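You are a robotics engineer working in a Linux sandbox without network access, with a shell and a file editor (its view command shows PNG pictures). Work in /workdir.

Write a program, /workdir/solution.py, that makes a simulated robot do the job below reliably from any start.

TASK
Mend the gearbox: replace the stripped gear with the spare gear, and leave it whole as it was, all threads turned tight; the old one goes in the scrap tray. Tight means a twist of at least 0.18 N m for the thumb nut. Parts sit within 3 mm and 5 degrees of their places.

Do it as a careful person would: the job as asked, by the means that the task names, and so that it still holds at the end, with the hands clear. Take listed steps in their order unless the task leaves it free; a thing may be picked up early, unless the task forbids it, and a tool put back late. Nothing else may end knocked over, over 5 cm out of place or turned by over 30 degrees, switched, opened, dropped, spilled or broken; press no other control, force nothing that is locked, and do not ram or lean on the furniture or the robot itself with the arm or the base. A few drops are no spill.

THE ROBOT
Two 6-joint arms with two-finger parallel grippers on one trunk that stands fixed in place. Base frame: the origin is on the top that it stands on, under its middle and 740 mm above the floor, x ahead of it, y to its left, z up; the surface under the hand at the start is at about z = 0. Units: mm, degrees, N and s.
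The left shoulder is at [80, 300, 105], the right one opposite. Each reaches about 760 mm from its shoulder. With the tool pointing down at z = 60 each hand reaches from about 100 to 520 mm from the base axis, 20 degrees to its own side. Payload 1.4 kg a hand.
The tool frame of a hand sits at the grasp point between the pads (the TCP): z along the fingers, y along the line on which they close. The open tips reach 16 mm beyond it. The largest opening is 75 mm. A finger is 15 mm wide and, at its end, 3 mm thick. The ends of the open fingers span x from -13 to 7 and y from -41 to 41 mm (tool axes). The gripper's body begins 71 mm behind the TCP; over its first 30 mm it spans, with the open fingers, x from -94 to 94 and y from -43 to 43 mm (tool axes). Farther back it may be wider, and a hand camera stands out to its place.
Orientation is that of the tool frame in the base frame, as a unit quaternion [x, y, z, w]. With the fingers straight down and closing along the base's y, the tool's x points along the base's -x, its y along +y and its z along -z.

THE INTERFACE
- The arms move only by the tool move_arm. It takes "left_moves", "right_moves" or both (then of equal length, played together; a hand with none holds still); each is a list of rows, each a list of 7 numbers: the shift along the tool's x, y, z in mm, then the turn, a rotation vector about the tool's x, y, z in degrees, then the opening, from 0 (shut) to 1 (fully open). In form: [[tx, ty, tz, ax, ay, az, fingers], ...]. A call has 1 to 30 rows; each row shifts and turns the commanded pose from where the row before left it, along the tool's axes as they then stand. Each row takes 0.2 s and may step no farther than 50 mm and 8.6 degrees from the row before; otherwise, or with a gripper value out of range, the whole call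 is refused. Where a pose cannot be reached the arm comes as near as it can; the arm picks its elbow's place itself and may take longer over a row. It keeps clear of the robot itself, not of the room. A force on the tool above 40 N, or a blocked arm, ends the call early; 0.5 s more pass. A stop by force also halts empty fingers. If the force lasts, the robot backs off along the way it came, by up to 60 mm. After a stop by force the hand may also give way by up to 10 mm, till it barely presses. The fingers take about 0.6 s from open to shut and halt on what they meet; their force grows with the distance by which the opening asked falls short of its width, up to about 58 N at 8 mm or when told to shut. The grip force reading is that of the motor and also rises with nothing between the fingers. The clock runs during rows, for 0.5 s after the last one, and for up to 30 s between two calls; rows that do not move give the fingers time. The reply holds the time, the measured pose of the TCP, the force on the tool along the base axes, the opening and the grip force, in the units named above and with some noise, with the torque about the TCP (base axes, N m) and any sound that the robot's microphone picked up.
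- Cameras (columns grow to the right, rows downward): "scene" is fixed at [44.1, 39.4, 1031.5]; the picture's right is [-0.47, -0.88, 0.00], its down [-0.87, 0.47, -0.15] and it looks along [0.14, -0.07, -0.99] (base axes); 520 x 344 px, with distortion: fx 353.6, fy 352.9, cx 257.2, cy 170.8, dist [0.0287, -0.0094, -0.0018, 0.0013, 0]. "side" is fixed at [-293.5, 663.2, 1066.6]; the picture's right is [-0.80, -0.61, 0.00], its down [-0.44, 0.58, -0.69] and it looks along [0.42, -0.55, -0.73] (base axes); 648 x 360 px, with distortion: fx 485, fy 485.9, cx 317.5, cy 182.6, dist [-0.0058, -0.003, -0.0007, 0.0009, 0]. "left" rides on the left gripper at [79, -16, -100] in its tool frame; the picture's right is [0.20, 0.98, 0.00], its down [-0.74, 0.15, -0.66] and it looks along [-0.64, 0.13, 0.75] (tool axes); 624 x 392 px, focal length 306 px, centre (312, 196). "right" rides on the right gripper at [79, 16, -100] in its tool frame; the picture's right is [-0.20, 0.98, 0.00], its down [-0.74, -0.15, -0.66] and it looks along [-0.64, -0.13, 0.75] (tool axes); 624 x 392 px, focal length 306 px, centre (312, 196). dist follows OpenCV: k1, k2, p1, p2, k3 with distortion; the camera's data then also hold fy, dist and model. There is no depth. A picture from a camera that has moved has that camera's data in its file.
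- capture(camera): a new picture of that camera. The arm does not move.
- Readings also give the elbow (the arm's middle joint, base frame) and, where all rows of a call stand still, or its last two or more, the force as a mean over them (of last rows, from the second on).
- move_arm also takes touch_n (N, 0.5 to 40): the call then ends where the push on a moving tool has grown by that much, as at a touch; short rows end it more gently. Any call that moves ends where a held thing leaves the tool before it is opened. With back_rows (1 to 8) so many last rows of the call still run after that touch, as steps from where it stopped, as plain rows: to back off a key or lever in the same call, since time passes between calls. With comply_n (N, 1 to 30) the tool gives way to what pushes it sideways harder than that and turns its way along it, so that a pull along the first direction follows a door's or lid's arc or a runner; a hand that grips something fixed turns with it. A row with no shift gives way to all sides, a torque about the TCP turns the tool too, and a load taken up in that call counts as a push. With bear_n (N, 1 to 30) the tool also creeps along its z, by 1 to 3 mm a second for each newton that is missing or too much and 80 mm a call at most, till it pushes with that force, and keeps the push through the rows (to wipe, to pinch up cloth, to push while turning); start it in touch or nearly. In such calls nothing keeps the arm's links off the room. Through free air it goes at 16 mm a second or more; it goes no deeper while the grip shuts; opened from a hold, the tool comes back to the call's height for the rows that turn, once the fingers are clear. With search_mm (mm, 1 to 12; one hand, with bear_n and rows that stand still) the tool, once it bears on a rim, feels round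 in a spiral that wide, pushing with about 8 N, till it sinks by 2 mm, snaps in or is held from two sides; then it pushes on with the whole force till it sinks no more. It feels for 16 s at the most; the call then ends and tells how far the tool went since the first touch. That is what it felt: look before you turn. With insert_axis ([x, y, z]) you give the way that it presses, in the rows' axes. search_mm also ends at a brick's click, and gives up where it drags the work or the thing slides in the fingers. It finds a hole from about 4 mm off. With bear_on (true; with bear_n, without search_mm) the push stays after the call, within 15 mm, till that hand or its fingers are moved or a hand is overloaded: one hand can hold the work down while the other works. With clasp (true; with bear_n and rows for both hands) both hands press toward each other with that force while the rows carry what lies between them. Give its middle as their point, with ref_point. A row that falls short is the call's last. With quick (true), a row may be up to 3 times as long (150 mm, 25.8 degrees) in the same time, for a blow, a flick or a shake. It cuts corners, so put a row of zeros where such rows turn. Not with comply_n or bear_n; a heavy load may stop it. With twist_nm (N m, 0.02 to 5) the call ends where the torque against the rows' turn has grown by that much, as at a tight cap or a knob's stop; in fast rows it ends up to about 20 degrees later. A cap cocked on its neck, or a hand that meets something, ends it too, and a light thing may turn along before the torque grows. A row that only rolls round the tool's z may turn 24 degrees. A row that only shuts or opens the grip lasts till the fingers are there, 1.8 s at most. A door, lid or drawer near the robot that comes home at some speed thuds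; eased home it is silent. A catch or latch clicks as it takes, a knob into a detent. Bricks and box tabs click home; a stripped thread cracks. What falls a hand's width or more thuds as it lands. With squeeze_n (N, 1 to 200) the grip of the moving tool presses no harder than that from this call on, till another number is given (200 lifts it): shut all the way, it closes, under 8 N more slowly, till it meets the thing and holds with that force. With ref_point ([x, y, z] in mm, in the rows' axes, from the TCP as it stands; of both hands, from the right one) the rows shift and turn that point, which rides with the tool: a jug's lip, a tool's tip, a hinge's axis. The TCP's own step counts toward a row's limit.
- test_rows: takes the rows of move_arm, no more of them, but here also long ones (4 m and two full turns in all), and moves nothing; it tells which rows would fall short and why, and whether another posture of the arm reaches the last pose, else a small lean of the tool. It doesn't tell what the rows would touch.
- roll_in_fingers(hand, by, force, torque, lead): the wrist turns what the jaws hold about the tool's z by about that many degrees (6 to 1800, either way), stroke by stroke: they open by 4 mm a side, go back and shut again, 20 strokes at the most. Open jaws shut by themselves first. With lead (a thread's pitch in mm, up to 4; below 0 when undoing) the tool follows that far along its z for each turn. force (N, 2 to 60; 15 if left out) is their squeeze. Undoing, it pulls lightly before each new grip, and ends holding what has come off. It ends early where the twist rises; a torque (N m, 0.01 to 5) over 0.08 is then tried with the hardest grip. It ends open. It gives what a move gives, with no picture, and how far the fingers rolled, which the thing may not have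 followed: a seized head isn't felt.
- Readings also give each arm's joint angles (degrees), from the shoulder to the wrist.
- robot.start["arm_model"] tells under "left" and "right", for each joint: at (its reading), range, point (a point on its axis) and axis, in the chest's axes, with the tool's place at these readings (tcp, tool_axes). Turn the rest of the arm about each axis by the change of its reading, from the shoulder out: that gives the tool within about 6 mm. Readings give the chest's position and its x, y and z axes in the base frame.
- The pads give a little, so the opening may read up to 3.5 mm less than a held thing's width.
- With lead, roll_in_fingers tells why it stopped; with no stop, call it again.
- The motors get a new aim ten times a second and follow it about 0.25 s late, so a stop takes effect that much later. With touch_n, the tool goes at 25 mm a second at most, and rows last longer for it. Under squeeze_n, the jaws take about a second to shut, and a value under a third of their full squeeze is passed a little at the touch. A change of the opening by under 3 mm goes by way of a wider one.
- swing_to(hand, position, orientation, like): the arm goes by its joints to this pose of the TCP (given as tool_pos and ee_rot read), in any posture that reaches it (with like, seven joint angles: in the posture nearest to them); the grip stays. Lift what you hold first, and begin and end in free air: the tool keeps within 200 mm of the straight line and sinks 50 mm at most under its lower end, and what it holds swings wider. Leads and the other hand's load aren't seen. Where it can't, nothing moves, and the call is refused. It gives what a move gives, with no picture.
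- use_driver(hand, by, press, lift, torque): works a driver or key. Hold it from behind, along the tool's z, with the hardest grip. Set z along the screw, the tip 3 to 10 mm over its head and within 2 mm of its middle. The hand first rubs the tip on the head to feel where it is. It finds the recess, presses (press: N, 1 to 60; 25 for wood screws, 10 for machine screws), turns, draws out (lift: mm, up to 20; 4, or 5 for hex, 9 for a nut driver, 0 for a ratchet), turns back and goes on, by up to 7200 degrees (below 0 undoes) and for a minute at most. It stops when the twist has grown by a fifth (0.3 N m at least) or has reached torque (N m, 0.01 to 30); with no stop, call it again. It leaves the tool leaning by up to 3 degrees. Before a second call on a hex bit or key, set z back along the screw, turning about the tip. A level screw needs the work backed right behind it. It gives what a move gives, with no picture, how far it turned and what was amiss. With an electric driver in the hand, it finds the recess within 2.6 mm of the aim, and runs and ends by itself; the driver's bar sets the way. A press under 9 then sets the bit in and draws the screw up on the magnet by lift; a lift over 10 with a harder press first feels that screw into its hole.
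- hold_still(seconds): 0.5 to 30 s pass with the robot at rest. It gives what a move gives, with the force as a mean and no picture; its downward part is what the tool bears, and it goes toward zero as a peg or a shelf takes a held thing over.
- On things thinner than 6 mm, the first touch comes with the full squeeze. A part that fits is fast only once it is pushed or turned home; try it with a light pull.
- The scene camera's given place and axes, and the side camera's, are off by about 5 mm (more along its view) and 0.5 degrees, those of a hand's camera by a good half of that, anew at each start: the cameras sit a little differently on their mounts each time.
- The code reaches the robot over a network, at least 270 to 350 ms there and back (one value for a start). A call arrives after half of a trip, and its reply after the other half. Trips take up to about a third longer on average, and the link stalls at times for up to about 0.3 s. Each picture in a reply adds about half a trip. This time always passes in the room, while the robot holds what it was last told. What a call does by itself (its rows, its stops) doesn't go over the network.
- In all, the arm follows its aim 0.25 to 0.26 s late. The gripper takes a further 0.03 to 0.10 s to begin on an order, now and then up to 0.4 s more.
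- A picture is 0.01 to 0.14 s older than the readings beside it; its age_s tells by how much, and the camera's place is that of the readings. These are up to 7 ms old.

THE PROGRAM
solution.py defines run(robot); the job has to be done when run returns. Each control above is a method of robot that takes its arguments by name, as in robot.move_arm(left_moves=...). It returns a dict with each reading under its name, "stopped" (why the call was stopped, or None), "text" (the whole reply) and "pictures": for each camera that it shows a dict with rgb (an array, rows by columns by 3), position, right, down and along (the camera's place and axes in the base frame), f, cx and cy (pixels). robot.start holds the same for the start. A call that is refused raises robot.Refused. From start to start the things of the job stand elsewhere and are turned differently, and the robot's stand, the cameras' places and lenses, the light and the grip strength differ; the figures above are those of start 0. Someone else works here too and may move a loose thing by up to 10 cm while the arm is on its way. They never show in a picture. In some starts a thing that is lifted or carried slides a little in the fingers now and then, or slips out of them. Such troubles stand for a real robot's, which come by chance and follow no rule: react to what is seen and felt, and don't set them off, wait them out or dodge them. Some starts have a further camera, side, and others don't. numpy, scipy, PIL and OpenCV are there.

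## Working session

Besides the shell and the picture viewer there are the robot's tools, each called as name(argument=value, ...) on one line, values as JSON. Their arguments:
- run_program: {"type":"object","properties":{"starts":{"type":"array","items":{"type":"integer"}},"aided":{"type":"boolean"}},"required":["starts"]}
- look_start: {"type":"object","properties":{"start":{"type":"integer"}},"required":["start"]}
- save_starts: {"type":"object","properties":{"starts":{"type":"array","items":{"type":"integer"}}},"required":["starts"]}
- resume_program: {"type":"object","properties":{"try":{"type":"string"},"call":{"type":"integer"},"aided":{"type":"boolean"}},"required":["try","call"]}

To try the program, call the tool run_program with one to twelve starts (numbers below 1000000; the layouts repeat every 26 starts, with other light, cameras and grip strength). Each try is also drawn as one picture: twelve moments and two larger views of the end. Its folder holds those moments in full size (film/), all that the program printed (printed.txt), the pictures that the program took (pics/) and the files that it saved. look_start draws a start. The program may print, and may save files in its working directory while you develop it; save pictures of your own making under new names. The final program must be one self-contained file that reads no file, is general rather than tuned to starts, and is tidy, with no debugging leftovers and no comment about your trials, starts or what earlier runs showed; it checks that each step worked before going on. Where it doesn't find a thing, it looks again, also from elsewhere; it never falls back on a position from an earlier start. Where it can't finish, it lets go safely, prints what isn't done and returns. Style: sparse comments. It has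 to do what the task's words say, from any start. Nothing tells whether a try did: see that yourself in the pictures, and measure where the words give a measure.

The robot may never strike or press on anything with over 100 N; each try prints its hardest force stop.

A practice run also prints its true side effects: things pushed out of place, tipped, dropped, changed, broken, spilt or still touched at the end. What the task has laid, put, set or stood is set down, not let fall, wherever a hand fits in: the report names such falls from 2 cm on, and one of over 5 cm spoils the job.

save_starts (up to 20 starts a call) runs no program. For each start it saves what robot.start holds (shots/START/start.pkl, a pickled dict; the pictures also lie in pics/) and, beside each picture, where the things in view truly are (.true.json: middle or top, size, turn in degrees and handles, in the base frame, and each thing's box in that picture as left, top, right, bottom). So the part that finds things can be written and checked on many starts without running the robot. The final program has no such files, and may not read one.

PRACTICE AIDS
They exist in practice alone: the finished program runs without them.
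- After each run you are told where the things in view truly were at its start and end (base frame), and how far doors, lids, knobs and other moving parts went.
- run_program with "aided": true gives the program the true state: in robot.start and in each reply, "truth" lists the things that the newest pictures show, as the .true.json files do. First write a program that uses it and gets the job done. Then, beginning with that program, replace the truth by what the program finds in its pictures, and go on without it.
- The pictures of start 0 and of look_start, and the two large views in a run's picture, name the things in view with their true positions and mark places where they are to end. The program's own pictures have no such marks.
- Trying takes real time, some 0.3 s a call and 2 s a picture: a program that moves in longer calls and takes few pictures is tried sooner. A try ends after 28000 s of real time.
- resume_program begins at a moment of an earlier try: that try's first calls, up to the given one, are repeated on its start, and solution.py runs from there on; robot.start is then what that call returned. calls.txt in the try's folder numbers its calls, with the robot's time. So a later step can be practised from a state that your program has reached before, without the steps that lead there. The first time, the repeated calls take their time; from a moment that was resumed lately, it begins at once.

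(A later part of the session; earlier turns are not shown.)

```bash
cd /workdir && cat src/b_vis.py
```

```text
# ---------------------------------------------------------------- models of the things

TABLE, BLUE, DARK, BRASS, STEEL, WHITE, HOLE, OTHER = range(8)
BLUENESS = np.array([-.15, 1, .25, -1, .15, 0, np.nan, np.nan])


class Solid:
    """An upright cylinder of radius a or, with b, a slab of half sides a and b with round corners."""

    def __init__(self, stuff, z0, z1, x, a, b=None, corner=None, hole=0, edges=True, y=0.):
        self.round = b is None
        b, corner = (a, a) if self.round else (b, corner)
        self.stuff, self.z0, self.z1, self.hole, self.edges = stuff, z0, z1, hole, edges
        self.centre, self.radius, self.halves = np.array([x, y]), corner, (a, b)
        flat = np.array([a - corner, b - corner])
        sides = circle(24)
        self.normals = np.vstack([np.c_[sides, np.zeros(24)], [[0, 0, 1], [0, 0, -1]]])
        self.offsets = np.r_[sides @ self.centre + np.abs(sides) @ flat + corner, z1, -z0]
        count = 4 * max(4, int(corner))
        outward = [circle(count, 180 / count)[:count if corner > 1 else 0]]
        rim = [np.sign(outward[0]) * flat + corner * outward[0]]
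        for axis, half, length in ((np.array([0, 1]), b, flat[0]), (np.array([1, 0]), a, flat[1])):
            along = np.linspace(-length, length, int(length / 1.5) + 2)[1:-1, None] * axis[::-1]
            for sign in (1, -1):
                rim.append(along + sign * half * axis)
                outward.append(np.tile(sign * axis, (len(along), 1)))
        self.rim, self.outward = np.vstack(rim) + self.centre, np.vstack(outward)
        self.corners = np.array([[*point, z] for z in (z0, z1) for point in self.rim[::2]])
        self.mouths = [np.c_[self.centre + hole * circle(10), np.full(10, z)] for z in (z0, z1)]

    def lines(self, eye):
        """Points on the edges as seen from the eye, and the edges' directions there."""
        def level(points, outward, z):
            return np.c_[points, np.full(len(points), z), -outward[:, 1], outward[:, 0], np.zeros(len(points))]
        rows = [level(self.rim, self.outward, z) for z in (self.z1, self.z0)]
        if self.round:
            towards = eye[:2] - self.centre
            spread = np.degrees(np.arccos(min(1, self.radius / norm(towards))))
            for angle in (bearing(towards) + spread, bearing(towards) - spread):
                x, y = self.centre + self.radius * circle(1, angle)[0]
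                rows.append([[x, y, z, 0, 0, 1] for z in np.linspace(self.z0, self.z1, 8)[1:-1]])
        if self.hole:
            rows.append(level(self.centre + self.hole * circle(12), circle(12), self.z1))
        return np.vstack(rows)

    def grasps(self):
        """Frames midway between opposite faces, y across them, and the widths there."""
        middle, (a, b) = pose([*self.centre, (self.z0 + self.z1) / 2]), self.halves
        if self.round:
            return [(middle @ spin(angle), 2 * a) for angle in range(0, 360, 15)]
        across = [(middle @ spin(angle) @ pose([x * a, 0, 0]), 2 * b) for x in (-.84, -.5, .5, .84) for angle in (0, 180)]
        return across + [(T @ pose([0, b / 2, 0], rot([angle, 0, 0])), self.z1 - self.z0) for T, _ in across for angle in (-90, 90)]

    def contains(self, points):
        return (points @ self.normals.T < self.offsets).all(1).any()

    def hit(self, eye, rays):
        rate = rays @ self.normals.T
        t = (self.offsets - self.normals @ eye) / np.where(np.abs(rate) < 1e-9, 1e-9, rate)
        enter, leave = np.where(rate < 0, t, -np.inf).max(1), np.where(rate >= 0, t, np.inf).min(1)
        enter = np.where((enter < leave) & (enter > 0), enter, np.inf)
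        stuff = np.full(len(rays), self.stuff)
        if self.hole:
            X = eye + rays * np.minimum(enter, 1e4)[:, None]
            stuff[(norm(X[:, :2] - self.centre, axis=1) < self.hole) & (X[:, 2] > self.z1 - .01)] = HOLE
        return enter, stuff


# Gearbox frame: origin on the table under the plate's middle, x from the pinion to the output gear.
STUDS, GEAR_SHAFT, OUTPUT_SHAFT = (-72, 72), -10.75, 27.05
DECK, PLATE_SEAT, NUT_SEAT, STUD_TOP, SHAFT_TOP, TRAY_RIM = 52, 81.7, 85.5, 94, 87.5, 28


def nut_model(x=0, z=0):
    return [Solid(BRASS, z + 5.5, z + 13.6, x, 12.55, hole=3.4), Solid(OTHER, z, z + 5.5, x, 7, hole=3.4, edges=False)]


def plate_model(x=0, z=0):
    """The origin is under the bush of the gear that is to be replaced."""
    bushes = [Solid(BRASS, z + 3.8, z + 13, x + u, 8.75, hole=3.2) for u in (0, OUTPUT_SHAFT - GEAR_SHAFT)]
    return [Solid(BLUE, z, z + 3.8, x - GEAR_SHAFT, 83.8, 13.85, 7)] + bushes


def gear_model(x=0, z=0):
    steps = ((9, 17, 23, 0), (0, 9, 11, 3.2), (17, 28, 8.5, 3.2))
    return [Solid(OTHER, z + z0, z + z1, x, radius, hole=hole, edges=False) for z0, z1, radius, hole in steps]


TEETH, ROOT, WHEEL_TOP = 30, 20.63, 17
GEAR_BORE = [Solid(WHITE, WHEEL_TOP, 28, 0, 8.5, hole=3.2), Solid(WHITE, 9, WHEEL_TOP, 0, 26, edges=False)]


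def tray_model():
    return [Solid(BRASS, 0, TRAY_RIM, 0, 60, 50, 10)]


def frame_model():
    solids = [Solid(DARK, 0, 4.5, 0, 96, 40.2, .5), Solid(BLUE, 48.3, DECK, 0, 86.1, 32, 7)]
    bulk = [(DECK, 60, OUTPUT_SHAFT, 28.5), (DECK, 80, OUTPUT_SHAFT, 8), (DECK, 69, -44, 12)]
    bulk += [(DECK, SHAFT_TOP, x, 3) for x in (GEAR_SHAFT, OUTPUT_SHAFT)]
    for x in STUDS:
        bulk += [(DECK, PLATE_SEAT, x, 6), (PLATE_SEAT, STUD_TOP, x, 3)]
        solids.append(Solid(DARK, 5, 47, x, 7, 18, .5, edges=False))
    bolts = [Solid(OTHER, 4.5, 8.5, x, 5, edges=False, y=y) for x in (-86.5, 86.5) for y in (-31, 31)]
    return solids + bolts + [Solid(OTHER, *shape, edges=False) for shape in bulk]


# In the tool frame, y counted from the pad: the fingers' hulls, and their outlines as the hand camera sees them.
FINGER_HULLS = [
    np.array([[8, 0, 13.5], [8, 2.3, 13.5], [3, -1.2, 14.5], [-6, -1.5, 11], [-6, 2, 11], [8, 6.8, -13], [8, 0, -13],
              [-25, 0, -13], [-25, 7, -13]]),
    np.array([[8, 6.8, -13], [8, 0, -13], [-25, 0, -13], [-25, 7, -13], [8, 23.5, -52], [8, 25, -60], [8, 3, -60],
              [-70, 1, -62], [-70, 20, -62]])]
FINGER_OUTLINES = np.array([
    [[-40.1, .72, -28.93], [-8.81, -1.06, 7.97], [3.35, -.92, 13.78], [7.67, .09, 13.02], [7.79, 1.74, 12.76],
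     [7.65, 6.52, -13.54], [7.86, 18.37, -42.18]],
    [[-40.1, .83, -28.92], [-4.46, -1.14, 10.92], [3.39, -.42, 13.61], [7.47, .11, 12.86], [7.94, 1.86, 12.83],
     [7.83, 6.6, -13.41], [7.98, 18.47, -42.15]]])


PAD = np.array([.5, 0, 7])


@lru_cache
def hand_points(width):
    """Points on the fingers, the gripper's body and the wrist, in the tool frame."""
    hulls = [(hull + [0, width / 2, 0]) * [1, k, 1] for hull in FINGER_HULLS for k in (1, -1)]
    fingers = [a + share * (b - a) for hull in hulls for a, b in combinations(hull, 2) for share in (0, .25, .5, .75, 1)]
    body = np.mgrid[-94:94:16j, -43:43:8j, -71:-101:2j].reshape(3, -1).T
    wrist = np.mgrid[-40:40:5j, -40:40:5j, -130:-220:4j].reshape(3, -1).T
    return np.vstack([np.unique(np.round(fingers), axis=0), body, wrist])


# ---------------------------------------------------------------- pictures

def sample(image, pixels):
    count = pixels.size // 2
    grid = np.resize(pixels.astype(np.float32), (count // 512 + 1, 512, 2))
    values = cv2.remap(image, grid, None, cv2.INTER_LINEAR, borderMode=cv2.BORDER_REPLICATE)
    return values.reshape(grid.size // 2, -1)[:count].reshape(pixels.shape[:-1] + image.shape[2:])


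def given_pose(picture):
    axes = np.c_[picture['right'], picture['down'], picture['along']]
    return pose(picture['position'], Rotation.from_matrix(axes).as_matrix())


GRID_STEP = 2
GRID = np.moveaxis(np.mgrid[-100:700:GRID_STEP, -700:700:GRID_STEP], 0, -1)
LEVELS = np.arange(0, 121, 3)

# Tests on log(blue / red), log(green / red) and log(brightness), each less the table's.
COLOURS = dict(
    any=lambda b, g, light: True,
    bare=lambda b, g, light: (np.abs(b) < .045) & (np.abs(g) < .028) & (light > -.7),
    white=lambda b, g, light: (b > .055) & (b < .22) & (np.abs(g - .03) < .06) & (light > -.6),
    shaded_white=lambda b, g, light: (b > .04) & (b < .22) & (np.abs(g - .03) < .06) & (light > -1.5),
    blue=lambda b, g, light: b > .35,
    blue_and_brass=lambda b, g, light: (b > .35) | (b < -.25) & (g > .7 * b),
    red=lambda b, g, light: (g < -.4) & (g < .7 * b),
    brass=lambda b, g, light: (b < -.25) & (g > .36 * b),
    brown=lambda b, g, light: (b < -.25) & (g < .3 * b) & (g > .7 * b))


ALIKE = dict(white=[OTHER, DARK], blue=[BLUE, DARK], brass=[BRASS, OTHER], brown=[BRASS, OTHER])


def cells(points):
    index = np.round((np.asarray(points)[..., :2] - GRID[0, 0]) / GRID_STEP).astype(int)
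    return tuple(np.moveaxis(np.clip(index, 0, np.array(GRID.shape[:2]) - 1), -1, 0))


def disc(diameter):
    return cv2.getStructuringElement(cv2.MORPH_ELLIPSE, (int(diameter / GRID_STEP) | 1,) * 2)


def contours(plan):
    return cv2.findContours(plan, cv2.RETR_EXTERNAL, cv2.CHAIN_APPROX_SIMPLE)[0]


class Match:
    """A fitted model: its parameters, their information matrix, and the share of its edge points found."""

    def __init__(self, x, information=None, share=0., count=0):
        self.x, self.information, self.share, self.count, self.enough = x, information, share, count, .6

    def __bool__(self):
        return bool(self.share > self.enough and self.count >= 15)


class View:
    """A picture and its camera's pose. A scene is a list of solids with their poses in the camera's frame."""

    def __init__(self, picture, place=None, table=None):
        self.place = given_pose(picture) if place is None else place
        self.focal = np.array([picture['f'], picture.get('fy', picture['f'])])
        self.middle = np.array([picture['cx'], picture['cy']]) - .5
        self.lens = picture.get('dist')
        self.rgb = picture['rgb'].astype(np.float32)
        r, g, b = cv2.split(cv2.GaussianBlur(self.rgb, (0, 0), .7))
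        self.cues = np.dstack([np.clip((b - r) / (r + g + b + 20) / .3, -1, 1), np.log(r + g + b + 30)])
        r, g, b = np.log([r + 8, g + 8, b + 8])
        self.tint, self.table = np.dstack([b - r, g - r, (r + g + b) / 3]), table
        self.mask = np.ones(r.shape, np.uint8)
        self.mask[3:-3, 3:-3] = 0

    def pixels(self, T, X):
        Y = apply(T, X)
        p = Y[..., :2] / np.maximum(Y[..., 2:], 1)
        if self.lens is not None:
            k1, k2, p1, p2, k3 = self.lens
            r2 = np.minimum((p ** 2).sum(-1, keepdims=True), 1.5)
            p = p * (1 + r2 * (k1 + r2 * (k2 + r2 * k3)) + 2 * (p @ [[p2], [p1]])) + r2 * [p2, p1]
        return p * self.focal + self.middle

    def hidden(self, pixels):
        column, row = np.moveaxis(np.clip(np.round(pixels), 0, np.array(self.mask.shape[::-1]) - 1).astype(int), -1, 0)
        return self.mask[row, column] > 0

    def hide_hand(self, mount, width):
        half, sign = width / 2, np.sign(mount[1, 3])
        hulls = [(hull + [0, half, 0]) * [1, k, 1] for hull in FINGER_HULLS for k in (1, -1)]
        for ys, zs in (((-half - 25, 38 - half), (-59, -80)), ((-45, half + 22), (-67, -85))):
            hulls.append([[x, sign * y, z] for x in (7, -60) for y in ys for z in zs])
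        hand = np.zeros_like(self.mask)
        for hull in hulls:
            cv2.fillConvexPoly(hand, cv2.convexHull(np.round(self.pixels(inv(mount), hull)).astype(np.int32)), 1)
        hand[int(.93 * len(hand)):] = 1
        self.mask |= cv2.dilate(hand, np.ones((3, 3), np.uint8))

    def tints(self, points, z):
        """The tints of these points at this height, and whether they are in sight."""
        X = np.concatenate([points, np.full(points.shape[:-1] + (1,), z)], -1)
        p = self.pixels(inv(self.place), X)
        return sample(self.tint, p), ~self.hidden(p) & ((X - self.place[:3, 3]) @ self.place[:3, 2] > 20)

    def table_tint(self):
        """The commonest tint in front of the robot."""
        tints, seen = self.tints(np.mgrid[100:340:12, -330:330:12].reshape(2, -1).T, 0)
        tints = tints[seen]
        votes = (np.abs(tints[:, None] - tints) < [.03, .02, .5]).all(2)
        return np.median(tints[votes[votes.sum(1).argmax()]], 0)

    def plan(self, colour, z):
        """Where on the GRID this colour is seen, were everything at this height."""
        tints, seen = self.tints(GRID, z)
        return (COLOURS[colour](*np.moveaxis(tints - self.table, -1, 0)) & seen).astype(np.uint8)

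    def patches(self, colour, z, length, width, tolerance=.25):
        """Poses of the patches of about this size that show this colour and have bare table round them."""
        own, bare, found = self.plan(colour, z), self.plan('bare', z), []
        other = self.plan('any', z) - bare
        for plan, crack, neck in ((own, width / 4, 6), (own, 0, 6), (own, 0, .7 * width), (other, 0, 6), (other, 0, .7 * width)):
            joined = cv2.morphologyEx(plan, cv2.MORPH_CLOSE, disc(crack))
            cv2.drawContours(joined, contours(joined), -1, 1, cv2.FILLED)
            for contour in contours(cv2.morphologyEx(joined, cv2.MORPH_OPEN, disc(neck))):
                points = GRID[contour[:, 0, 1], contour[:, 0, 0]].astype(np.float32)
                centre, (a, b), angle = cv2.minAreaRect(points)
                a, b, angle = (a, b, angle) if a > b else (b, a, angle + 90)
                misfit = np.abs(np.log(np.array([a + GRID_STEP, b + GRID_STEP]) / [length, width])).max()
                new = all(norm(T[:2, 3] - centre) > width / 2 for T in found)
                if new and misfit < tolerance and cv2.contourArea(points) > .55 * a * b:
                    T, ring = pose([*centre, 0]) @ spin(angle), np.c_[circle(40) * [a, b], np.zeros(40)]
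                    around = cells(apply(T, ring * (.6 + 12 / np.array([a, b, 1]))))
                    within = cells(apply(T, np.vstack([ring * share for share in (.15, .3, .42)])))
                    if bare[around].mean() > .3 and own[within].mean() > .15:
                        found.append(T)
        return found

    def paint(self, canvas, T, points, value=1, corner=(0, 0)):
        """Fill the points' hull on a canvas that begins at this pixel."""
        if apply(T, points)[:, 2].min() > 5:
            p = np.clip(self.pixels(T, points) - corner, -2000, 2000)
            cv2.fillConvexPoly(canvas, cv2.convexHull(np.int32(16 * p)), value, shift=4)

    def clear_of(self, plan):
        """For each pixel, whether its ray gets down to the table without passing low over these cells of the GRID."""
        pixels = np.moveaxis(np.indices(self.mask.shape)[::-1], 0, -1)
        rays = np.dstack([(pixels - self.middle) / self.focal, np.ones(self.mask.shape)]) @ self.place[:3, :3].T
        rays /= np.minimum(rays[..., 2:], -.01)
        return ~np.any([plan[cells(self.place[:3, 3] + rays * (z - self.place[2, 3]))] for z in (0, 40, 90)], 0)

    def evidence(self, colour, scene, allowed=True):
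        """For each pixel, from 1 to -1: how much it speaks for something of this colour that is not in the scene."""
        b, g, light = np.moveaxis(self.tint - self.table, -1, 0)
        table = np.float32((np.abs(b + .03) < .08) & (np.abs(g) < .05) & (self.mask == 0))
        b = b - cv2.blur(b * table, (141, 141)) / (cv2.blur(table, (141, 141)) + .02)
        own = cv2.medianBlur(np.uint8(COLOURS['shaded_white' if colour == 'white' else colour](b, g, light)), 3) > 0
        known, alike = np.zeros_like(self.mask), np.zeros_like(self.mask)
        for solids, T in scene:
            for solid in solids:
                self.paint(known, T, solid.corners)
                if solid.stuff in ALIKE[colour]:
                    self.paint(alike, T, solid.corners)
        alike = cv2.dilate(alike, np.ones((5, 5), np.uint8))
        return np.float32(np.where(own, (1 - .95 * alike) * (known | allowed), .6 * known - 1) * (1 - self.mask))

    def darkness(self):
        light = self.cues[..., 1]
        return np.clip((cv2.GaussianBlur(light, (0, 0), 8) - light - .1) / .15, -1, 1) * (1 - self.mask)

    def weigh(self, layers, solids, T):
        """The evidence for the solids at T, in square mm. There is a layer of it for each solid, and one for holes."""
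        p, eye = self.pixels(T, np.vstack([solid.corners for solid in solids])), inv(T)[2, 3]
        (x0, y0), (x1, y1) = np.clip([p.min(0), p.max(0) + 2], 0, np.array(self.mask.shape[::-1]) - [[1], [0]]).astype(int)
        labels = np.zeros((max(y1 - y0, 1), max(x1 - x0, 1)), np.uint8)
        for label, solid in sorted(enumerate(solids, 1), key=lambda pair: -abs(pair[1].z0 + pair[1].z1 - 2 * eye)):
            self.paint(labels, T, solid.corners, label, (x0, y0))
            if solid.hole and not solid.z0 < eye < solid.z1:
                self.paint(labels, T, solid.mouths[int(eye > solid.z0)], len(layers), (x0, y0))
        total = sum(layer[y0:, x0:][:len(labels), :labels.shape[1]][labels == label].sum() for label, layer in enumerate(layers, 1))
        return total * (apply(T, solids[0].corners)[:, 2].mean() / self.focal[0]) ** 2

    def rings(self, T, radii, z):
        """The brightness along circles round the z axis of T."""
        X = np.array([np.c_[radius * circle(84), np.full(84, z)] for radius in radii])
        return sample(self.cues[..., 1], self.pixels(inv(self.place) @ T, X))

    def cast(self, scene, pixels):
        """Depth and stuff at these pixels."""
        rays = np.c_[(pixels - self.middle) / self.focal, np.ones(len(pixels))]
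        depth, stuff = np.full(len(rays), np.inf), np.full(len(rays), TABLE)
        for solids, T in scene:
            eye, turned = inv(T)[:3, 3], rays @ T[:3, :3]
            for solid in solids:
                distance, found = solid.hit(eye, turned)
                nearer = distance < depth
                depth[nearer], stuff[nearer] = distance[nearer], found[nearer]
        return depth, stuff

    def across(self, T, lines):
        """Pixels of edge points, and the directions across the edges."""
        p = self.pixels(T, lines[:, :3])
        along = self.pixels(T, lines[:, :3] + .1 * lines[:, 3:]) - p
        return p, along[:, ::-1] * [1, -1] / (norm(along, axis=1)[:, None] + 1e-12)

    def outline(self, solids, T, others):
        """The model's edge points that are in sight, and the step in blueness or brightness due at each."""
        lines = np.vstack([solid.lines(inv(T)[:3, 3]) for solid in solids if solid.edges])
        (p, n), z = self.across(T, lines), apply(T, lines[:, :3])[:, 2]
        keep = (z > 20) & ~(self.hidden(p) | self.hidden(p + 2 * n) | self.hidden(p - 2 * n))
        lines, p, n, z = lines[keep], p[keep], n[keep], z[keep]
        depth, stuff = self.cast([(solids, T), *others], np.vstack([p + k * n for k in (0, -.6, .6, -2.5, 2.5)]))
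        _, before, after, well_before, well_after = stuff.reshape(5, -1)
        change = np.nan_to_num(BLUENESS[after] - BLUENESS[before])
        step = np.c_[np.sign(change) * (np.abs(change) >= .7), np.zeros(len(p))]
        for dark, light in ((DARK, TABLE), (HOLE, BRASS), (HOLE, WHITE), (DARK, WHITE)):
            step[:, 1] += 1. * ((before == dark) & (after == light)) - ((after == dark) & (before == light))
        keep = (depth[:len(p)] > z - 1.5) & (before == well_before) & (after == well_after) & step.any(1)
        return lines[keep], step[keep]

    def edges(self, p, n, step, reach):
        """The picture's edges nearest to these pixels, and how clear they are."""
        t = np.arange(-reach, reach + .01, .5)
        P, half = p[:, None] + t[:, None] * n[:, None], 1.25 * n[:, None]
        rise = ((sample(self.cues, P + half) - sample(self.cues, P - half)) * step[:, None]).sum(2) * ~self.hidden(P)
        best = (rise * (1 - .35 * (t / reach) ** 2)).argmax(1)
        clear = np.clip((rise[np.arange(len(p)), best] - .08) / .2, 0, 1)
        p, t = p + t[best][:, None] * n, np.arange(-3, 3.01, .25)
        colours = sample(self.rgb, p[:, None] + t[:, None] * n[:, None])
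        profile = (colours * (colours[:, -7:].mean(1) - colours[:, :7].mean(1))[:, None]).sum(2)
        slope = (profile[:, 4:] - profile[:, :-4])[:, 3:-3]
        weight = np.clip(slope - .5 * slope.max(1)[:, None], 0, None)
        return p + (weight @ t[5:-5] / (weight.sum(1) + 1e-6))[:, None] * n, clear

    def roots(self, T, others, reach):
        """Like edges, for a gear's root circle: where the pattern of the teeth begins."""
        outward = circle(TEETH)
        lines = np.c_[ROOT * outward, np.full(TEETH, WHEEL_TOP), outward[:, ::-1] * [-1, 1], np.zeros(TEETH)]
        radii = ROOT + np.arange(-reach / 2 - 1.5, reach / 2 + 1.51, .125)
        around = circle(8 * TEETH)[(8 * np.arange(TEETH)[:, None] + np.arange(-7, 8)) % (8 * TEETH)]
        X = radii[:, None, None] * around[:, None]
        P = self.pixels(T, np.concatenate([X, np.full(X.shape[:-1] + (1,), WHEEL_TOP)], -1))
        colours = sample(self.rgb, P)
        wave = np.exp(1j * np.pi / 4 * np.arange(-7, 8)) * (8 - np.abs(np.arange(-7, 8))) / 32
        strength = norm(np.einsum('krac,a->krc', colours, wave), axis=2) / (norm(colours.mean((1, 2)), axis=1) + 20)[:, None]
        rise = strength[:, 12:] - strength[:, :-12] - .5 * strength[:, :-12]
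        best = rise.argmax(1)[:, None] + np.arange(13)
        slope = np.clip(np.diff(np.take_along_axis(strength, best, 1)), 0, None) ** 2 + 1e-12
        radius = (slope * (radii[best[:, 1:]] - .0625)).sum(1) / slope.sum(1)
        found = self.pixels(T, np.c_[radius[:, None] * outward, lines[:, 2]])
        depth = self.cast([([Solid(OTHER, WHEEL_TOP, 28, 0, 8.5)], T), *others], self.pixels(T, lines[:, :3]))[0]
        keep = (depth > apply(T, lines[:, :3])[:, 2]) & ~self.hidden(P[:, len(radii) // 2 - 8::8, 2:-2][:, :4]).any((1, 2))
        return lines[keep], found[keep], np.clip((rise.max(1) - .01) / .03, 0, 1)[keep]

    def trace(self, lines, step, T, reach):
        return (lines, *self.edges(*self.across(T, lines), step, reach))

    def snap(self, trace, place, x, sigma, stages):
        """Change the pose place(x) till the model's edge points lie where trace(pose, reach) finds them."""
        for reach, scale in stages:
            lines, found, clear = trace(place(x), reach)
            if len(lines) < 10:
                return Match(x)
            n = self.across(place(x), lines)[1]

            def residual(y):
                return ((self.pixels(place(y), lines[:, :3]) - found) * n).sum(1)
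            x, information = refine(residual, x, sigma, clear, scale)
        good = (np.abs(residual(x)) < 1) & (clear > .3)
        return Match(x, information, good.mean(), good.sum())

    def fit_gear(self, place, sigma, reach, others=(), tries=(np.zeros(6),)):
        def trace(T, span):
            bore = self.trace(*self.outline(GEAR_BORE, T, others), T, min(span, 4))
            return [np.concatenate(both) for both in zip(bore, self.roots(T, others, span))]
        stages = ((reach, reach / 2), (7, 3), (5, 2), (3, 1.2), (2, .8), (2, .7))
        return max((self.snap(trace, place, x, np.array(sigma, float), stages) for x in tries), key=lambda m: m.count)

    def fit(self, solids, place, sigma, reach, others=(), tries=(np.zeros(6),)):
        """Fit the model at place(x); it may lie up to reach pixels from where one of the tries puts it."""
        sigma = np.array(sigma, float)
        lines, step = self.outline(solids, place(tries[0]), others)
        if len(lines) < 10:
            return Match(tries[0])
        lines, step = lines[::len(lines) // 200 + 1], step[::len(lines) // 200 + 1]
        cues, span = cv2.GaussianBlur(self.cues, (0, 0), 1.5), 2 * np.arange(-(reach // 2), reach // 2 + 1)
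        shifts, results = np.stack(np.meshgrid(span, span), -1).reshape(-1, 1, 2), []
        for x in tries:
            p, n = self.across(place(x), lines)
            rise = ((sample(cues, p + shifts + 2.5 * n) - sample(cues, p + shifts - 2.5 * n)) * step).sum(2)
            score = (np.clip(rise, -.3, .6) * ~self.hidden(p + shifts)).mean(1)
            results.append((score.max(), x, p + shifts[score.argmax()]))
        _, x, found = max(results, key=lambda result: result[0])
        x, _ = refine(lambda y: (self.pixels(place(y), lines[:, :3]) - found).ravel(), x, sigma, .01)
        stages = ((7, 4), (5, 2.5), (3, 1.5), (2, .8), (2, .7))
        return self.snap(lambda T, span: self.trace(*self.outline(solids, T, others), T, span), place, x, sigma, stages)

    def fit_mount(self, mount, width):
        """The hand camera's true place on the gripper, from the fingers' outlines."""
        lines, sign = [], np.sign(mount[1, 3])
        for corners, k in zip(FINGER_OUTLINES, (sign, -sign)):
            corners = (corners + [0, width / 2, 0]) * [1, k, 1]
            for a, b, count in zip(corners, corners[1:], (24, 3, 0, 2, 12, 14)):
                lines += [[*(a + (b - a) * (.08 + .84 * (i + .5) / count)), *(k * (b - a) / norm(b - a))]
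                          for i in range(count)]
        lines = np.array(lines)
        shifts = np.mgrid[-6:6.1:.75, -6:6.1:.75, -14:14.1:1.5].reshape(3, -1).T
        p, n = self.pixels(pose(), apply(inv(mount), lines[:, :3]) - shifts[:, None]), self.across(inv(mount), lines)[1]
        light = cv2.GaussianBlur(self.cues[..., 1], (0, 0), 1.5)
        score = np.clip(sample(light, p + 2 * n) - sample(light, p - 2 * n), -.2, .4).mean(1)
        step = np.tile([0, 1.], (len(lines), 1))
        return self.snap(lambda T, span: self.trace(lines, step, T, span), lambda x: inv(mount @ delta(x)),
                         np.r_[shifts[score.argmax()], 0, 0, 0], np.array([3, 3, 6, .15, .15, .15]),
                         ((5, 2), (3, 1), (2, .5)))
```

```bash
cd /workdir && sed -n 1,480p src/d_job.py
```

```text
# ---------------------------------------------------------------- the job

SQUEEZE = 45
STROKE, PITCH = 110, 1


class Thing:
    """From above it is a patch of some colour and size at a height. The fingers take it by a width at a height."""

    def __init__(self, name, model, patch, place=None, width=None, grip=None):
        self.name, self.model, self.patch, self.width, self.grip = name, model, patch, width, grip
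        self.x, self.z = place or (0, 0)
        self.solids, self.pose, self.fitted, self.failed_grasps = model(), None, False, []
        self.points, self.middle = np.vstack([solid.corners for solid in self.solids]), self.solids[0].corners.mean(0)
        self.colours = [{BLUE: 'blue', BRASS: 'brass'}.get(solid.stuff, patch[0]) for solid in self.solids]

    def contains(self, points):
        return any(solid.contains(points) for solid in self.solids)

    def about_middle(self, x):
        return pose(self.middle) @ delta(np.array(x)) @ pose(-self.middle)


class Job:
    def __init__(self, robot):
        self.robot = robot
        self.hands = [Hand(robot, side) for side in ('left', 'right')]
        self.cameras = [name for name in ('scene', 'side') if name in robot.start['pictures']]
        self.nuts = [Thing('thumb nut', nut_model, ('brass', 10, 28, 26), (x, NUT_SEAT), 25, 19.5) for x in STUDS]
        self.plate = Thing('bearing plate', plate_model, ('blue_and_brass', 3, 168, 31), (GEAR_SHAFT, PLATE_SEAT), 17.5, 20.5)
        self.old = Thing('stripped gear', gear_model, ('brown', 15, 49, 46), (GEAR_SHAFT, DECK), 17, 33.5)
        self.spare = Thing('spare gear', gear_model, ('white', 15, 49, 46), (GEAR_SHAFT, DECK), 17, 33.5)
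        self.tray = Thing('scrap tray', tray_model, ('red', 20, 122, 102))
        self.things = [*self.nuts, self.plate, self.old, self.spare, self.tray]
        for part in (*self.nuts, self.plate, self.old):
            part.fitted = True
        self.hand = self.box = None
        self.bare = np.zeros(GRID.shape[:2], np.uint8)

    @property
    def idle(self):
        return self.hands[self.hand is self.hands[0]]

    # ------------------------------------------------------------ seeing

    def home(self, part):
        return self.box @ pose([part.x, 0, part.z])

    def gearbox(self):
        return frame_model() + [s for part in self.things if part.fitted for s in part.model(part.x, part.z)]

    def loose(self, but=None):
        if self.hand and self.hand.held and not self.hand.held.fitted:
            self.hand.held.pose = self.hand.tool @ self.hand.hold
        return [thing for thing in self.things if not thing.fitted and thing.pose is not None and thing is not but]

    def scene(self, view, but=None):
        things = [(t.solids, t.pose) for t in self.loose(but) if not (t is self.tray and but is self.old)]
        return [(solids, inv(view.place) @ T) for solids, T in things + [(self.gearbox(), self.box)] * bool(but)]

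    def overviews(self, pictures=None):
        """The fixed cameras' views; what they show of the bare table is kept."""
        views = []
        for name in self.cameras:
            view = View((pictures or self.robot.capture(camera=name)['pictures'])[name])
            view.table = view.table_tint()
            if name == 'scene':
                self.bare |= cv2.morphologyEx(view.plan('bare', 0), cv2.MORPH_OPEN, np.ones((3, 3), np.uint8))
            views.append(view)
        return views

    def over_gearbox(self, points, margin):
        return (np.abs((points[..., :2] - self.box[:2, 3]) @ self.box[:2, :2]) < np.array([86, 32]) + margin).all(-1)

    def unknown(self, wary=False):
        """How high things may stand on the cells of the GRID that were not seen to be low: rising steeply, or tall."""
        low = cv2.morphologyEx(self.bare, cv2.MORPH_CLOSE, np.ones((5, 5), np.uint8)) | self.over_gearbox(GRID, 45)
        depth = cv2.distanceTransform(np.pad(1 - low[1:-1, 1:-1], 1, constant_values=1), cv2.DIST_L2, 5) * GRID_STEP
        own_base = norm(GRID - self.hand.base, axis=2) < REST_RADIUS
        return np.float32((depth > 0) * (250 if wary else np.where(own_base, 15, 10 + 2 * depth)))

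    def relief(self, but=None, wary=False):
        """For each cell of the GRID, how high things stand there."""
        relief = self.unknown(wary)
        for solids, T in [(self.gearbox(), self.box), *((thing.solids, thing.pose) for thing in self.loose(but))]:
            for X in (apply(T, solid.corners) for solid in solids):
                layer, hull = np.zeros_like(relief), cv2.convexHull(np.int32(cells(X)[::-1]).T)
                cv2.drawContours(layer, [hull], 0, X[:, 2].max(), 3 if solids is self.tray.solids else cv2.FILLED)
                relief = np.maximum(relief, layer)
        return relief

    def room(self, but=None, wary=True):
        """For each of the LEVELS and each cell, how far it is sideways to the nearest thing."""
        relief = self.relief(but, wary)
        return np.array([cv2.distanceTransform(np.uint8(relief <= max(z - 4, 0)), cv2.DIST_L2, 5) for z in LEVELS]) * GRID_STEP

    def spot_gearbox(self, view, close=False):
        tries = [np.array([x, 0., 0, 0, 0, turn]) for x in (0, -25, 25) for turn in (0, -7, 7)][:9 if close else 1]
        sigma, reach = ([25, 25, 5, 2, 2, 8], 44) if close else ([15, 15, .1, .01, .01, 5], 8)
        for patch in view.patches('blue_and_brass', 55, 186, 80, .6 if close else .25):
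            fits = [(view.fit(self.gearbox(), lambda x: inv(view.place) @ T @ delta(x), sigma, reach, tries=tries), T)
                    for T in (patch, patch @ spin(180))]
            match, T = max(fits, key=lambda fit: fit[0].count)
            if match.share > .45 and match.count > 100:
                T = T @ delta(match.x)
                return pose([*T[:2, 3], 0]) @ spin(bearing(T[:2, 0]))
        return None

    def candidates(self, thing, *views):
        """Where patches in the views suggest that the thing lies, the likeliest places first."""
        found, known = [], [(t.solids, t.pose) for t in self.loose(thing) if t.patch == thing.patch]
        for view in views:
            scene = [(solids, inv(view.place) @ T) for solids, T in [(self.gearbox(), self.box), *known]]
            for T in view.patches(*thing.patch):
                pixel = view.pixels(inv(view.place), raised(T, thing.patch[1])[None, :3, 3])
                new = np.isinf(view.cast(scene, pixel)[0][0]) and all(norm(gap(T, E)[:2]) > 25 for E in found)
                if new and norm(T[:2, 3] - self.hand.base) < (720 if thing is self.tray else 560):
                    found.append(T)
        found.sort(key=lambda T: norm(T[:2, 3] - (self.box if thing.pose is None else thing.pose)[:2, 3]))
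        if thing is self.plate:
            return [T @ spin(turn) @ pose([thing.x, 0, 0]) for T in found for turn in (0, 180)]
        return found

    def survey(self):
        views = self.overviews(self.robot.start['pictures'])
        for hand in self.hands:
            hand.rest()
        views = self.overviews() + views
        self.box = next((T for T in map(self.spot_gearbox, views) if T is not None), None)
        for hand in self.hands:
            if self.box is None:
                hand.check_camera()
                for azimuth in (0, 25, 50):
                    if self.box is None:
                        hand.travel(hand.around(220, -azimuth * hand.outward))
                        self.box = self.spot_gearbox(hand.look(), close=True)
                hand.rest()
        if self.box is None:
            raise Trouble('the gearbox was not found')
        self.hand = min(self.hands, key=lambda hand: norm(hand.base - self.box[:2, 3]))
        self.calibrate()
        views = sorted(views + self.overviews(), key=lambda view: view.place[2, 2])
        for thing in (self.tray, self.spare):
            thing.pose = next(iter(self.candidates(thing, *views)), None)
            if thing.pose is None or thing is self.spare:
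                self.find(thing)
            self.bare |= norm(GRID - thing.pose[:2, 3], axis=2) < .75 * thing.patch[2] + 10

    def fit_gearbox(self, view, box, wide):
        T, mount = self.hand.tool, self.hand.mount

        def place(x):
            return inv(T @ delta(x) @ mount) @ box
        if wide:
            tries = [np.array([0., 0, z, 0, 0, turn]) for z in (0, -8, 8) for turn in (0, -4, 4)]
            return view.fit(self.gearbox(), place, [10, 10, 10, 4, 4, 4], 44, self.scene(view), tries)
        return view.fit(self.gearbox(), place, [3, 3, 3, .6, .6, .6], 10, self.scene(view))

    def sight(self):
        """Take a picture and learn from the gearbox in it where the hand truly is."""
        hand = self.hand
        view = hand.look()
        if hand.sightings or self.idle.sightings:
            match = self.fit_gearbox(view, self.box, False) or self.fit_gearbox(view, self.box, True)
        else:
            both = [(self.fit_gearbox(view, box, True), box) for box in (self.box, self.box @ spin(180))]
            match, self.box = max(both, key=lambda fit: fit[0].count)
        if match:
            hand.learn(hand.tool @ delta(match.x), match.information)
            view.place = hand.tool @ hand.mount
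        return view, match

    def calibrate(self):
        hand, seen = self.hand, 0
        hand.check_camera()
        for x, heading in ((0, 0), (50, -80), (-50, 80), (0, 35), (0, -35), (30, 0)):
            point = apply(self.box, [x, 0, 0])[:2]
            hand.travel(hand.around(min(norm(point - hand.base), 470), hand.azimuth(point), heading))
            seen += bool(self.sight()[1])
            if seen == 3:
                return
        raise Trouble('the gearbox was not recognised from close by')

    def match(self, thing, T, view, sigma, reach):
        fit = view.fit_gear if thing.model is gear_model else lambda *given: view.fit(thing.solids, *given)
        round_ = thing not in (self.plate, self.tray)
        sigma = [*sigma[:5], .01 if round_ else sigma[5]]
        match = fit(lambda x: inv(view.place) @ T @ delta(x), sigma, reach, self.scene(view, thing))
        if thing is self.tray:
            match.enough = .5
        return match

    def measure(self, thing, view, sigma, reach, places=None, least=0):
        """Correct the thing's pose by the view, starting from the best of these places."""
        fits = [(self.match(thing, T, view, sigma, reach), T) for T in ([thing.pose] if places is None else places)]
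        fits = [fit for fit in fits if fit[0].count >= least]
        match, T = max(fits, key=lambda fit: bool(fit[0]) * fit[0].count, default=(Match(None), None))
        if match:
            thing.pose = T @ delta(match.x)
        return match

    def recognise(self, thing, view, guess):
        """Whether the thing lies flat near the guess, or elsewhere in the view; its pose is then measured."""
        level = pose(apply(guess, thing.middle)) @ spin(bearing(guess[:2, 0])) @ pose(-thing.middle)
        before = thing.pose
        if not self.measure(thing, view, [8, 8, 4, .3, .3, 4], 20, [level, *self.candidates(thing, view)[:4]], 28):
            return False
        if self.inverted(thing, view):
            thing.pose = before if thing is self.plate else thing.pose @ thing.about_middle([0, 0, 0, 180, 0, 0])
            return thing is not self.plate
        return True

    def inverted(self, thing, view):
        """Whether the plate is blue in its bushes' place, a nut's collar shows as a ring, or a gear's pinion as teeth."""
        top = thing.points[:, 2].max()
        if thing is self.plate:
            return view.weigh([view.evidence('blue', [])] * 3, thing.solids[1:], inv(view.place) @ thing.pose) > 50
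        if thing.model is nut_model:
            return np.abs(np.diff(view.rings(thing.pose, np.arange(5.5, 10), top), axis=0)).mean() > .037
        return thing.model is gear_model and norm(np.fft.rfft(view.rings(thing.pose, (10, 11), top).mean(0))[13:16]) > 2.5

    def layers(self, part, view):
        allowed = view.clear_of(self.unknown() > 15)
        evidence = {colour: view.evidence(colour, self.scene(view, part), allowed) for colour in set(part.colours)}
        return [evidence[colour] for colour in part.colours] + [2 * view.darkness()]

    def strays(self, part, *views):
        """Places, on the gearbox or on what was bare table, where the views show the part's colours and nothing known."""
        places, (length, width) = [], part.patch[2:]
        for view in views:
            pixels = view.pixels(inv(view.place), np.dstack([GRID, np.full(GRID.shape[:2], 12)]))
            plan = np.uint8(sample(np.max(self.layers(part, view)[:-1], 0), pixels) > .5)
            count, labels = cv2.connectedComponents(cv2.morphologyEx(plan, cv2.MORPH_OPEN, disc(6)))
            for blob in (GRID[labels == label] for label in range(1, count)):
                point = blob.mean(0)
                sized = 4 * width < len(blob) * GRID_STEP ** 2 < 4 * length * width and np.ptp(blob, axis=0).max() < 2.5 * length
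                if sized and all(norm(point - T[:2, 3]) > 30 for T in places):
                    places.append(pose([*point, 0]))
        return sorted(places, key=lambda T: norm(T[:2, 3] - (self.box if part.pose is None else part.pose)[:2, 3]))

    def make_out(self, part, point):
        """Find a part that lies anyhow from its silhouettes in three views."""
        hand, views = self.hand, []
        for heading in (-80, 0, 80):
            self.hover(point, heading)
            views.append(hand.look())
        layers = [self.layers(part, view) for view in views]
        X = np.mgrid[-72:73:4, -72:73:4, 6:110:6].reshape(3, -1).T + [*point, 0]
        votes = sum(sample(cv2.blur(np.max(own[:-1], 0), (part.patch[3],) * 2), view.pixels(inv(view.place), X))
                    for view, own in zip(views, layers))

        def score(T):
            return np.mean([view.weigh(own, part.solids, inv(view.place) @ T) for view, own in zip(views, layers)])
        tilts, moves = (0, 45, 90, 135, 180), np.diag([1, 1, 1, 4, 4, 0])[:5]
        if part is self.plate:
            tilts, moves = (0, 120, 180, -120), np.diag([3, 1, 1, 4, 1, 1])
        fits = [(0, pose(X[votes.argmax()], rot([0, 0, yaw]) @ rot([tilt, 0, 0])) @ pose(-part.middle))
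                for tilt in tilts for yaw in range(0, 360, 30)]
        for step, keep in ((4, 24), (2, 12), (1, 6), (.5, 1)):
            steps = [part.about_middle(step * move) for move in moves]
            fits = sorted((climb(score, T, steps) for _, T in fits), key=lambda fit: -fit[0])[:keep]
        area, T = fits[0]
        if area < 200 or self.relief(part)[cells(apply(T, part.middle))] > 105:
            return False
        part.pose = raised(T, max(0, -apply(T, part.points)[:, 2].min()))
        return True

    def track(self, part, view):
        """Correct the part's place across the line of sight, by its silhouette."""
        layers, eye = self.layers(part, view), apply(inv(part.pose), view.place[:3, 3])
        across, before = np.linalg.svd([eye - part.middle])[2][1:], part.pose
        for step in (6, 3, 1.5, .7):
            area, part.pose = climb(lambda T: view.weigh(layers, part.solids, inv(view.place) @ T), part.pose,
                                    [pose(step * way) for way in across])
        return area > 80 and norm(gap(before, part.pose)) < 16

    def guesses(self, thing):
        """Where to look for a thing, the likeliest places first."""
        hand = self.hand
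        if thing.pose is not None:
            yield thing.pose
        for stand_aside in (hand.rest, lambda: hand.travel(hand.upright(raised(self.box, TRAVEL_HEIGHT)[:3, 3], 0))):
            stand_aside()
            views = self.overviews()
            places = self.candidates(thing, *views)[:3] + ([] if thing is self.tray else self.strays(thing, *views)[:3])
            yield from (T for T in places if norm(T[:2, 3] - hand.base) < (720 if thing is self.tray else 560))
        room = self.room(thing)[0]
        for azimuth in range(-60, 121, 30):
            for radius in (170, 300):
                point = hand.around(radius, -azimuth * hand.outward)[:2, 3]
                if room[cells(point)] > 25 and norm(point) > 160:
                    yield pose([*point, 0])

    def hover(self, point, heading):
        """Bring the open hand over the point, or as far toward it as nothing tall is in the way."""
        hand, relief = self.hand, self.relief()
        radius, azimuth = np.clip(norm(point - hand.base) - 15, REST_RADIUS, 480), hand.azimuth(point)
        blocked = [r - 20 for r in np.arange(260, radius, 10) if relief[cells(hand.around(r, azimuth)[:3, 3])] > 105]
        with suppress(OutOfReach):
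            hand.travel(hand.around(min([radius, *blocked]), azimuth, heading), opening=0 if hand.held else 1)

    def find(self, thing):
        """Bring the hand over a loose thing and measure its pose. Returns whether it was seen to stand as it should."""
        hand, tried = self.hand, []
        for guess, turn in zip(self.guesses(thing), cycle((0, 0, 40, -40))):
            point, heading = guess[:2, 3], 0
            if norm(point - hand.base) < 380:
                heading = np.clip(turn + (0 if thing is self.tray else self.roomiest(point, thing)[0]), -100, 100)
            self.hover(point, heading)
            view = hand.look()
            if self.recognise(thing, view, guess):
                return slant(thing.pose) < 90
            for point in [] if thing is self.tray else [T[:2, 3] for T in self.strays(thing, view)[:2]]:
                if norm(point - hand.base) < 540 and sum(norm(point - other) < 30 for other in tried) < 2:
                    tried.append(point)
                    if self.make_out(thing, point):
                        flat = abs(thing.pose[2, 2]) > .85 and self.recognise(thing, hand.look(), thing.pose)
                        return flat and slant(thing.pose) < 90
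        raise OutOfReach(f'the {thing.name} was not found')

    def check_hold(self, view):
        """Measure how the part sits in the fingers."""
        hand, part = self.hand, self.hand.held
        part.pose = hand.tool @ hand.hold
        match = self.measure(part, view, [2, 2, 2, 1.5, 1.5, 3], 10) or self.measure(part, view, [5, 5, 5, 8, 8, 8], 26)
        if match:
            hand.hold = inv(hand.tool) @ part.pose
        return match

    def on_pin(self, part):
        """Look whether the part is on its pins; its pose is then measured."""
        hand, last = self.hand, part.pose
        part.fitted, part.pose = False, self.home(part)
        for turn in (0, 30):
            hand.travel(hand.upright(apply(self.box, [.8 * part.x, 0, 135]), self.crosswise + turn), opening=1)
            view, seen = self.sight()
            places = [raised(self.home(part), height) for height in (0, 5)]
            if seen and self.measure(part, view, [.5, .5, 3, 1, 1, .5], 6, places):
                if norm(gap(self.home(part), part.pose)[:2]) < 2.5:
                    part.fitted = True
                    return True
        part.pose = last
        return False

    def seated(self, part):
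        return part.pose[2, 3] < part.z + 1.5

    def leave_seated(self, part):
        self.let_go()
        self.hand.move(raised(self.hand.tool, 30), step=10)
        return self.on_pin(part) and self.seated(part)

    # ------------------------------------------------------------ taking and leaving

    def yaw(self, T):
        return bearing(T[:2, 0]) - self.hand.azimuth(T[:3, 3])

    @property
    def crosswise(self):
        """The heading at which the camera looks across the gearbox."""
        return wrap(self.yaw(self.box) + 90, 180)

    def misgrip(self):
        """How far the hand would be turned from crosswise, and tilted, were the held part in its place."""
        T = self.over_place(STUD_TOP, self.crosswise)
        return wrap(self.hand.heading(T) - self.crosswise), slant(T @ DOWN)

    def clearances(self, room, T, points):
        X = apply(T, points)
        return room[(np.clip(np.searchsorted(LEVELS, X[:, 2], 'right') - 1, 0, None), *cells(X))]

    def fits(self, room, T, points):
        """Whether these points of the tool are clear at T; those far from the fingertips are less sure and need more room."""
        return (self.clearances(room, T, points) > 2 + np.clip(-points[:, 2] / 10, 0, 8)).all()

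    def crowding(self, room, T, points):
        """From 0, where these points of the tool have room to spare at T, to more than 1, where they meet something."""
        near = np.clip(1 - self.clearances(room, T, points) / 25, 0, 1) ** 2
        wrist = apply(T, [0, 0, -140])[:2]
        return near.max() + near.mean() + max(0, 1 - norm(wrist) / 130)

    def roomiest(self, point, but):
        """Headings, by how well the hand, low over this point, keeps clear of what stands about."""
        room, points = self.room(but), hand_points(40)
        return sorted(range(-105, 106, 15), key=lambda heading: abs(heading) / 2000
                      + self.crowding(room, self.hand.upright(np.r_[point, 20], heading), points))

    def laying(self, part, hold, width):
        """The tilt nearest to upright at which the part can be set down, and the tool's way for it in the frame of its place.

        A long part is stood on its far end and swung down; it turns between the pads."""
        tool, points = inv(hold), hand_points(width + 15)
        lean, axis = slant(tool @ DOWN), np.cross(tool[:3, 2], [0, 0, -1])
        axis /= norm(axis) + 1e-9

        def tipped(tilt):
            R = rot(axis * tilt)
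            foot = part.points[(part.points @ R[2]).argmin()]
            return pose([*foot[:2], 0] - R @ foot, R) @ tool
        tilt = next((t for t in np.arange(max(0, lean - 80), lean, 3) if apply(tipped(t), points)[:, 2].min() > -1), lean)
        way = [tipped(tilt)]
        if apply(way[0], PAD)[2] > 60:
            for share in np.linspace(.1, 1, 10):
                R = rot(axis * (tilt + share ** 2 * (lean - tilt - 15))) @ tool[:3, :3]
                way.append(pose(apply(tipped(tilt + share * (3 - tilt)), PAD), R) @ pose(-PAD))
        return tilt, way

    def free_spot(self):
        """A place for the held part with room round it, on a short way to its seat."""
        hand, part = self.hand, self.hand.held
        tilt, way = self.laying(part, hand.hold, hand.span)
        room, home, tool = self.room(part), apply(self.home(part), part.points[::4]), way[-1]
        points = apply(inv(tool), np.vstack([part.points, *(apply(E, hand_points(hand.span + 15)) for E in way[::10])]))

        def cost(T):
            shift = apply(T, part.points[::4]) - home if part is self.plate else (T - self.home(part))[:3, 3]
            over = self.over_gearbox(home + np.linspace(0, 1, 16)[:, None, None] * shift, 12).any(1).mean()
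            outward = circle(1, hand.azimuth(T[:3, 3]))[0] @ (T @ way[0])[:2, 2]
            posture = 400 * abs(outward) if tilt > 20 else abs(hand.heading(T @ tool)) / 5
            return norm(shift[..., :2], axis=-1).max() * (1 + 3 * over) + 600 * self.crowding(room, T @ tool, points) + posture

        spots = GRID[::8, ::8].reshape(-1, 2)
        spots = spots[(np.abs(norm(spots - hand.base, axis=1) - 275) < 95) & (room[0][cells(spots)] > 30)]
        spots = spots[np.argsort(norm(spots - self.home(part)[:2, 3], axis=1))[:250]]
        options = [pose([*spot, 0]) @ spin(hand.azimuth(spot) + heading + 90 - bearing(tool[:2, 1]))
                   for spot in spots for heading in range(-90, 91, 18)]
        options = (T for T in sorted(options, key=cost)[::2]
                   if self.crowding(room, T @ tool, points) < .7 and all(hand.attains(T @ E) for E in way[::5]))
        for T in islice(options, 20):
            if all(hand.reaches(T @ E) for E in way[::10]):
                return T
        raise Trouble(f'there is no room on the table for the {part.name}')

    def grasp_pose(self, part, T, heading, lean=0):
        hand = self.hand
        if part is hand.held:
            yaw = bearing((hand.upright(T[:3, 3], heading) @ hand.hold)[:2, 0])
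            return pose(T[:3, 3]) @ spin(yaw) @ inv(hand.hold)
        return hand.upright(T[:3, 3] + [0, 0, part.grip - 9], heading) @ pose(R=rot([0, lean, 0])) @ pose([-1.5, 0, -9])

    def carry(self, T):
        """Take the held part to T: low over the table and by the shortest way across the gearbox, in case it slips."""
        hand = self.hand
        relief = np.clip(cv2.dilate(self.relief(hand.held), disc(28)), TRAY_RIM, 105)
        part = apply(hand.hold, hand.held.points)
        points = np.vstack([part, hand_points(hand.width)])

        def skim(E):
            X = apply(E, points)
            return raised(E, (relief[cells(X)] + 10 - X[:, 2]).max())

        def risk(way):
            falls = [E[2, 3] + 300 * self.over_gearbox(apply(E, part), 8).any() for E in way]
            unreachable = not all(REST_RADIUS < norm(E[:2, 3] - hand.base) and abs(hand.heading(E)) < 112 for E in way[1:-1])
            return sum(fall * norm(gap(A, B)) for fall, A, B in zip(falls, way, way[1:])) + 1e6 * unreachable

        ways = [hand.route(hand.tool, T)]
        for end, other, order in ((hand.tool, T, 1), (T, hand.tool, -1)):
            if self.over_gearbox(end[:3, 3], 12):
                for direction in circle(8, bearing(self.box[:2, 0])):
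                    leg = [pose([*(distance * direction), 0]) @ end for distance in range(0, 130, 20)]
                    leg = leg[:1 + sum(skim(E)[2, 3] > skim(leg[-1])[2, 3] + 5 for E in leg)]
                    ways.append((leg[:-1] + hand.route(leg[-1], other))[::order])
        way = min(([skim(E) for E in way] for way in ways), key=risk)
        way = [skim(hand.stance(skim(E))[0]) for E in swivel(hand.tool, way[0]) + way + swivel(T, way[-1])[::-1]]
        heights = maximum_filter1d([E[2, 3] for E in way], 3)
        hand.follow([*(raised(E, height - E[2, 3]) for E, height in zip(way, heights)), T], step=25)

    def height(self):
        return (self.hand.tool @ self.hand.hold)[2, 3]

    def close_on(self, part, width=None):
        hand = self.hand
        hand.span = width or part.width
        hand.grip(0, squeeze_n=SQUEEZE)
        if abs(hand.width - hand.span + 1) > min(3.5, hand.span / 2):
            hand.grip(hand.span + 15)
            raise Trouble(f'no grip on the {part.name}')
```

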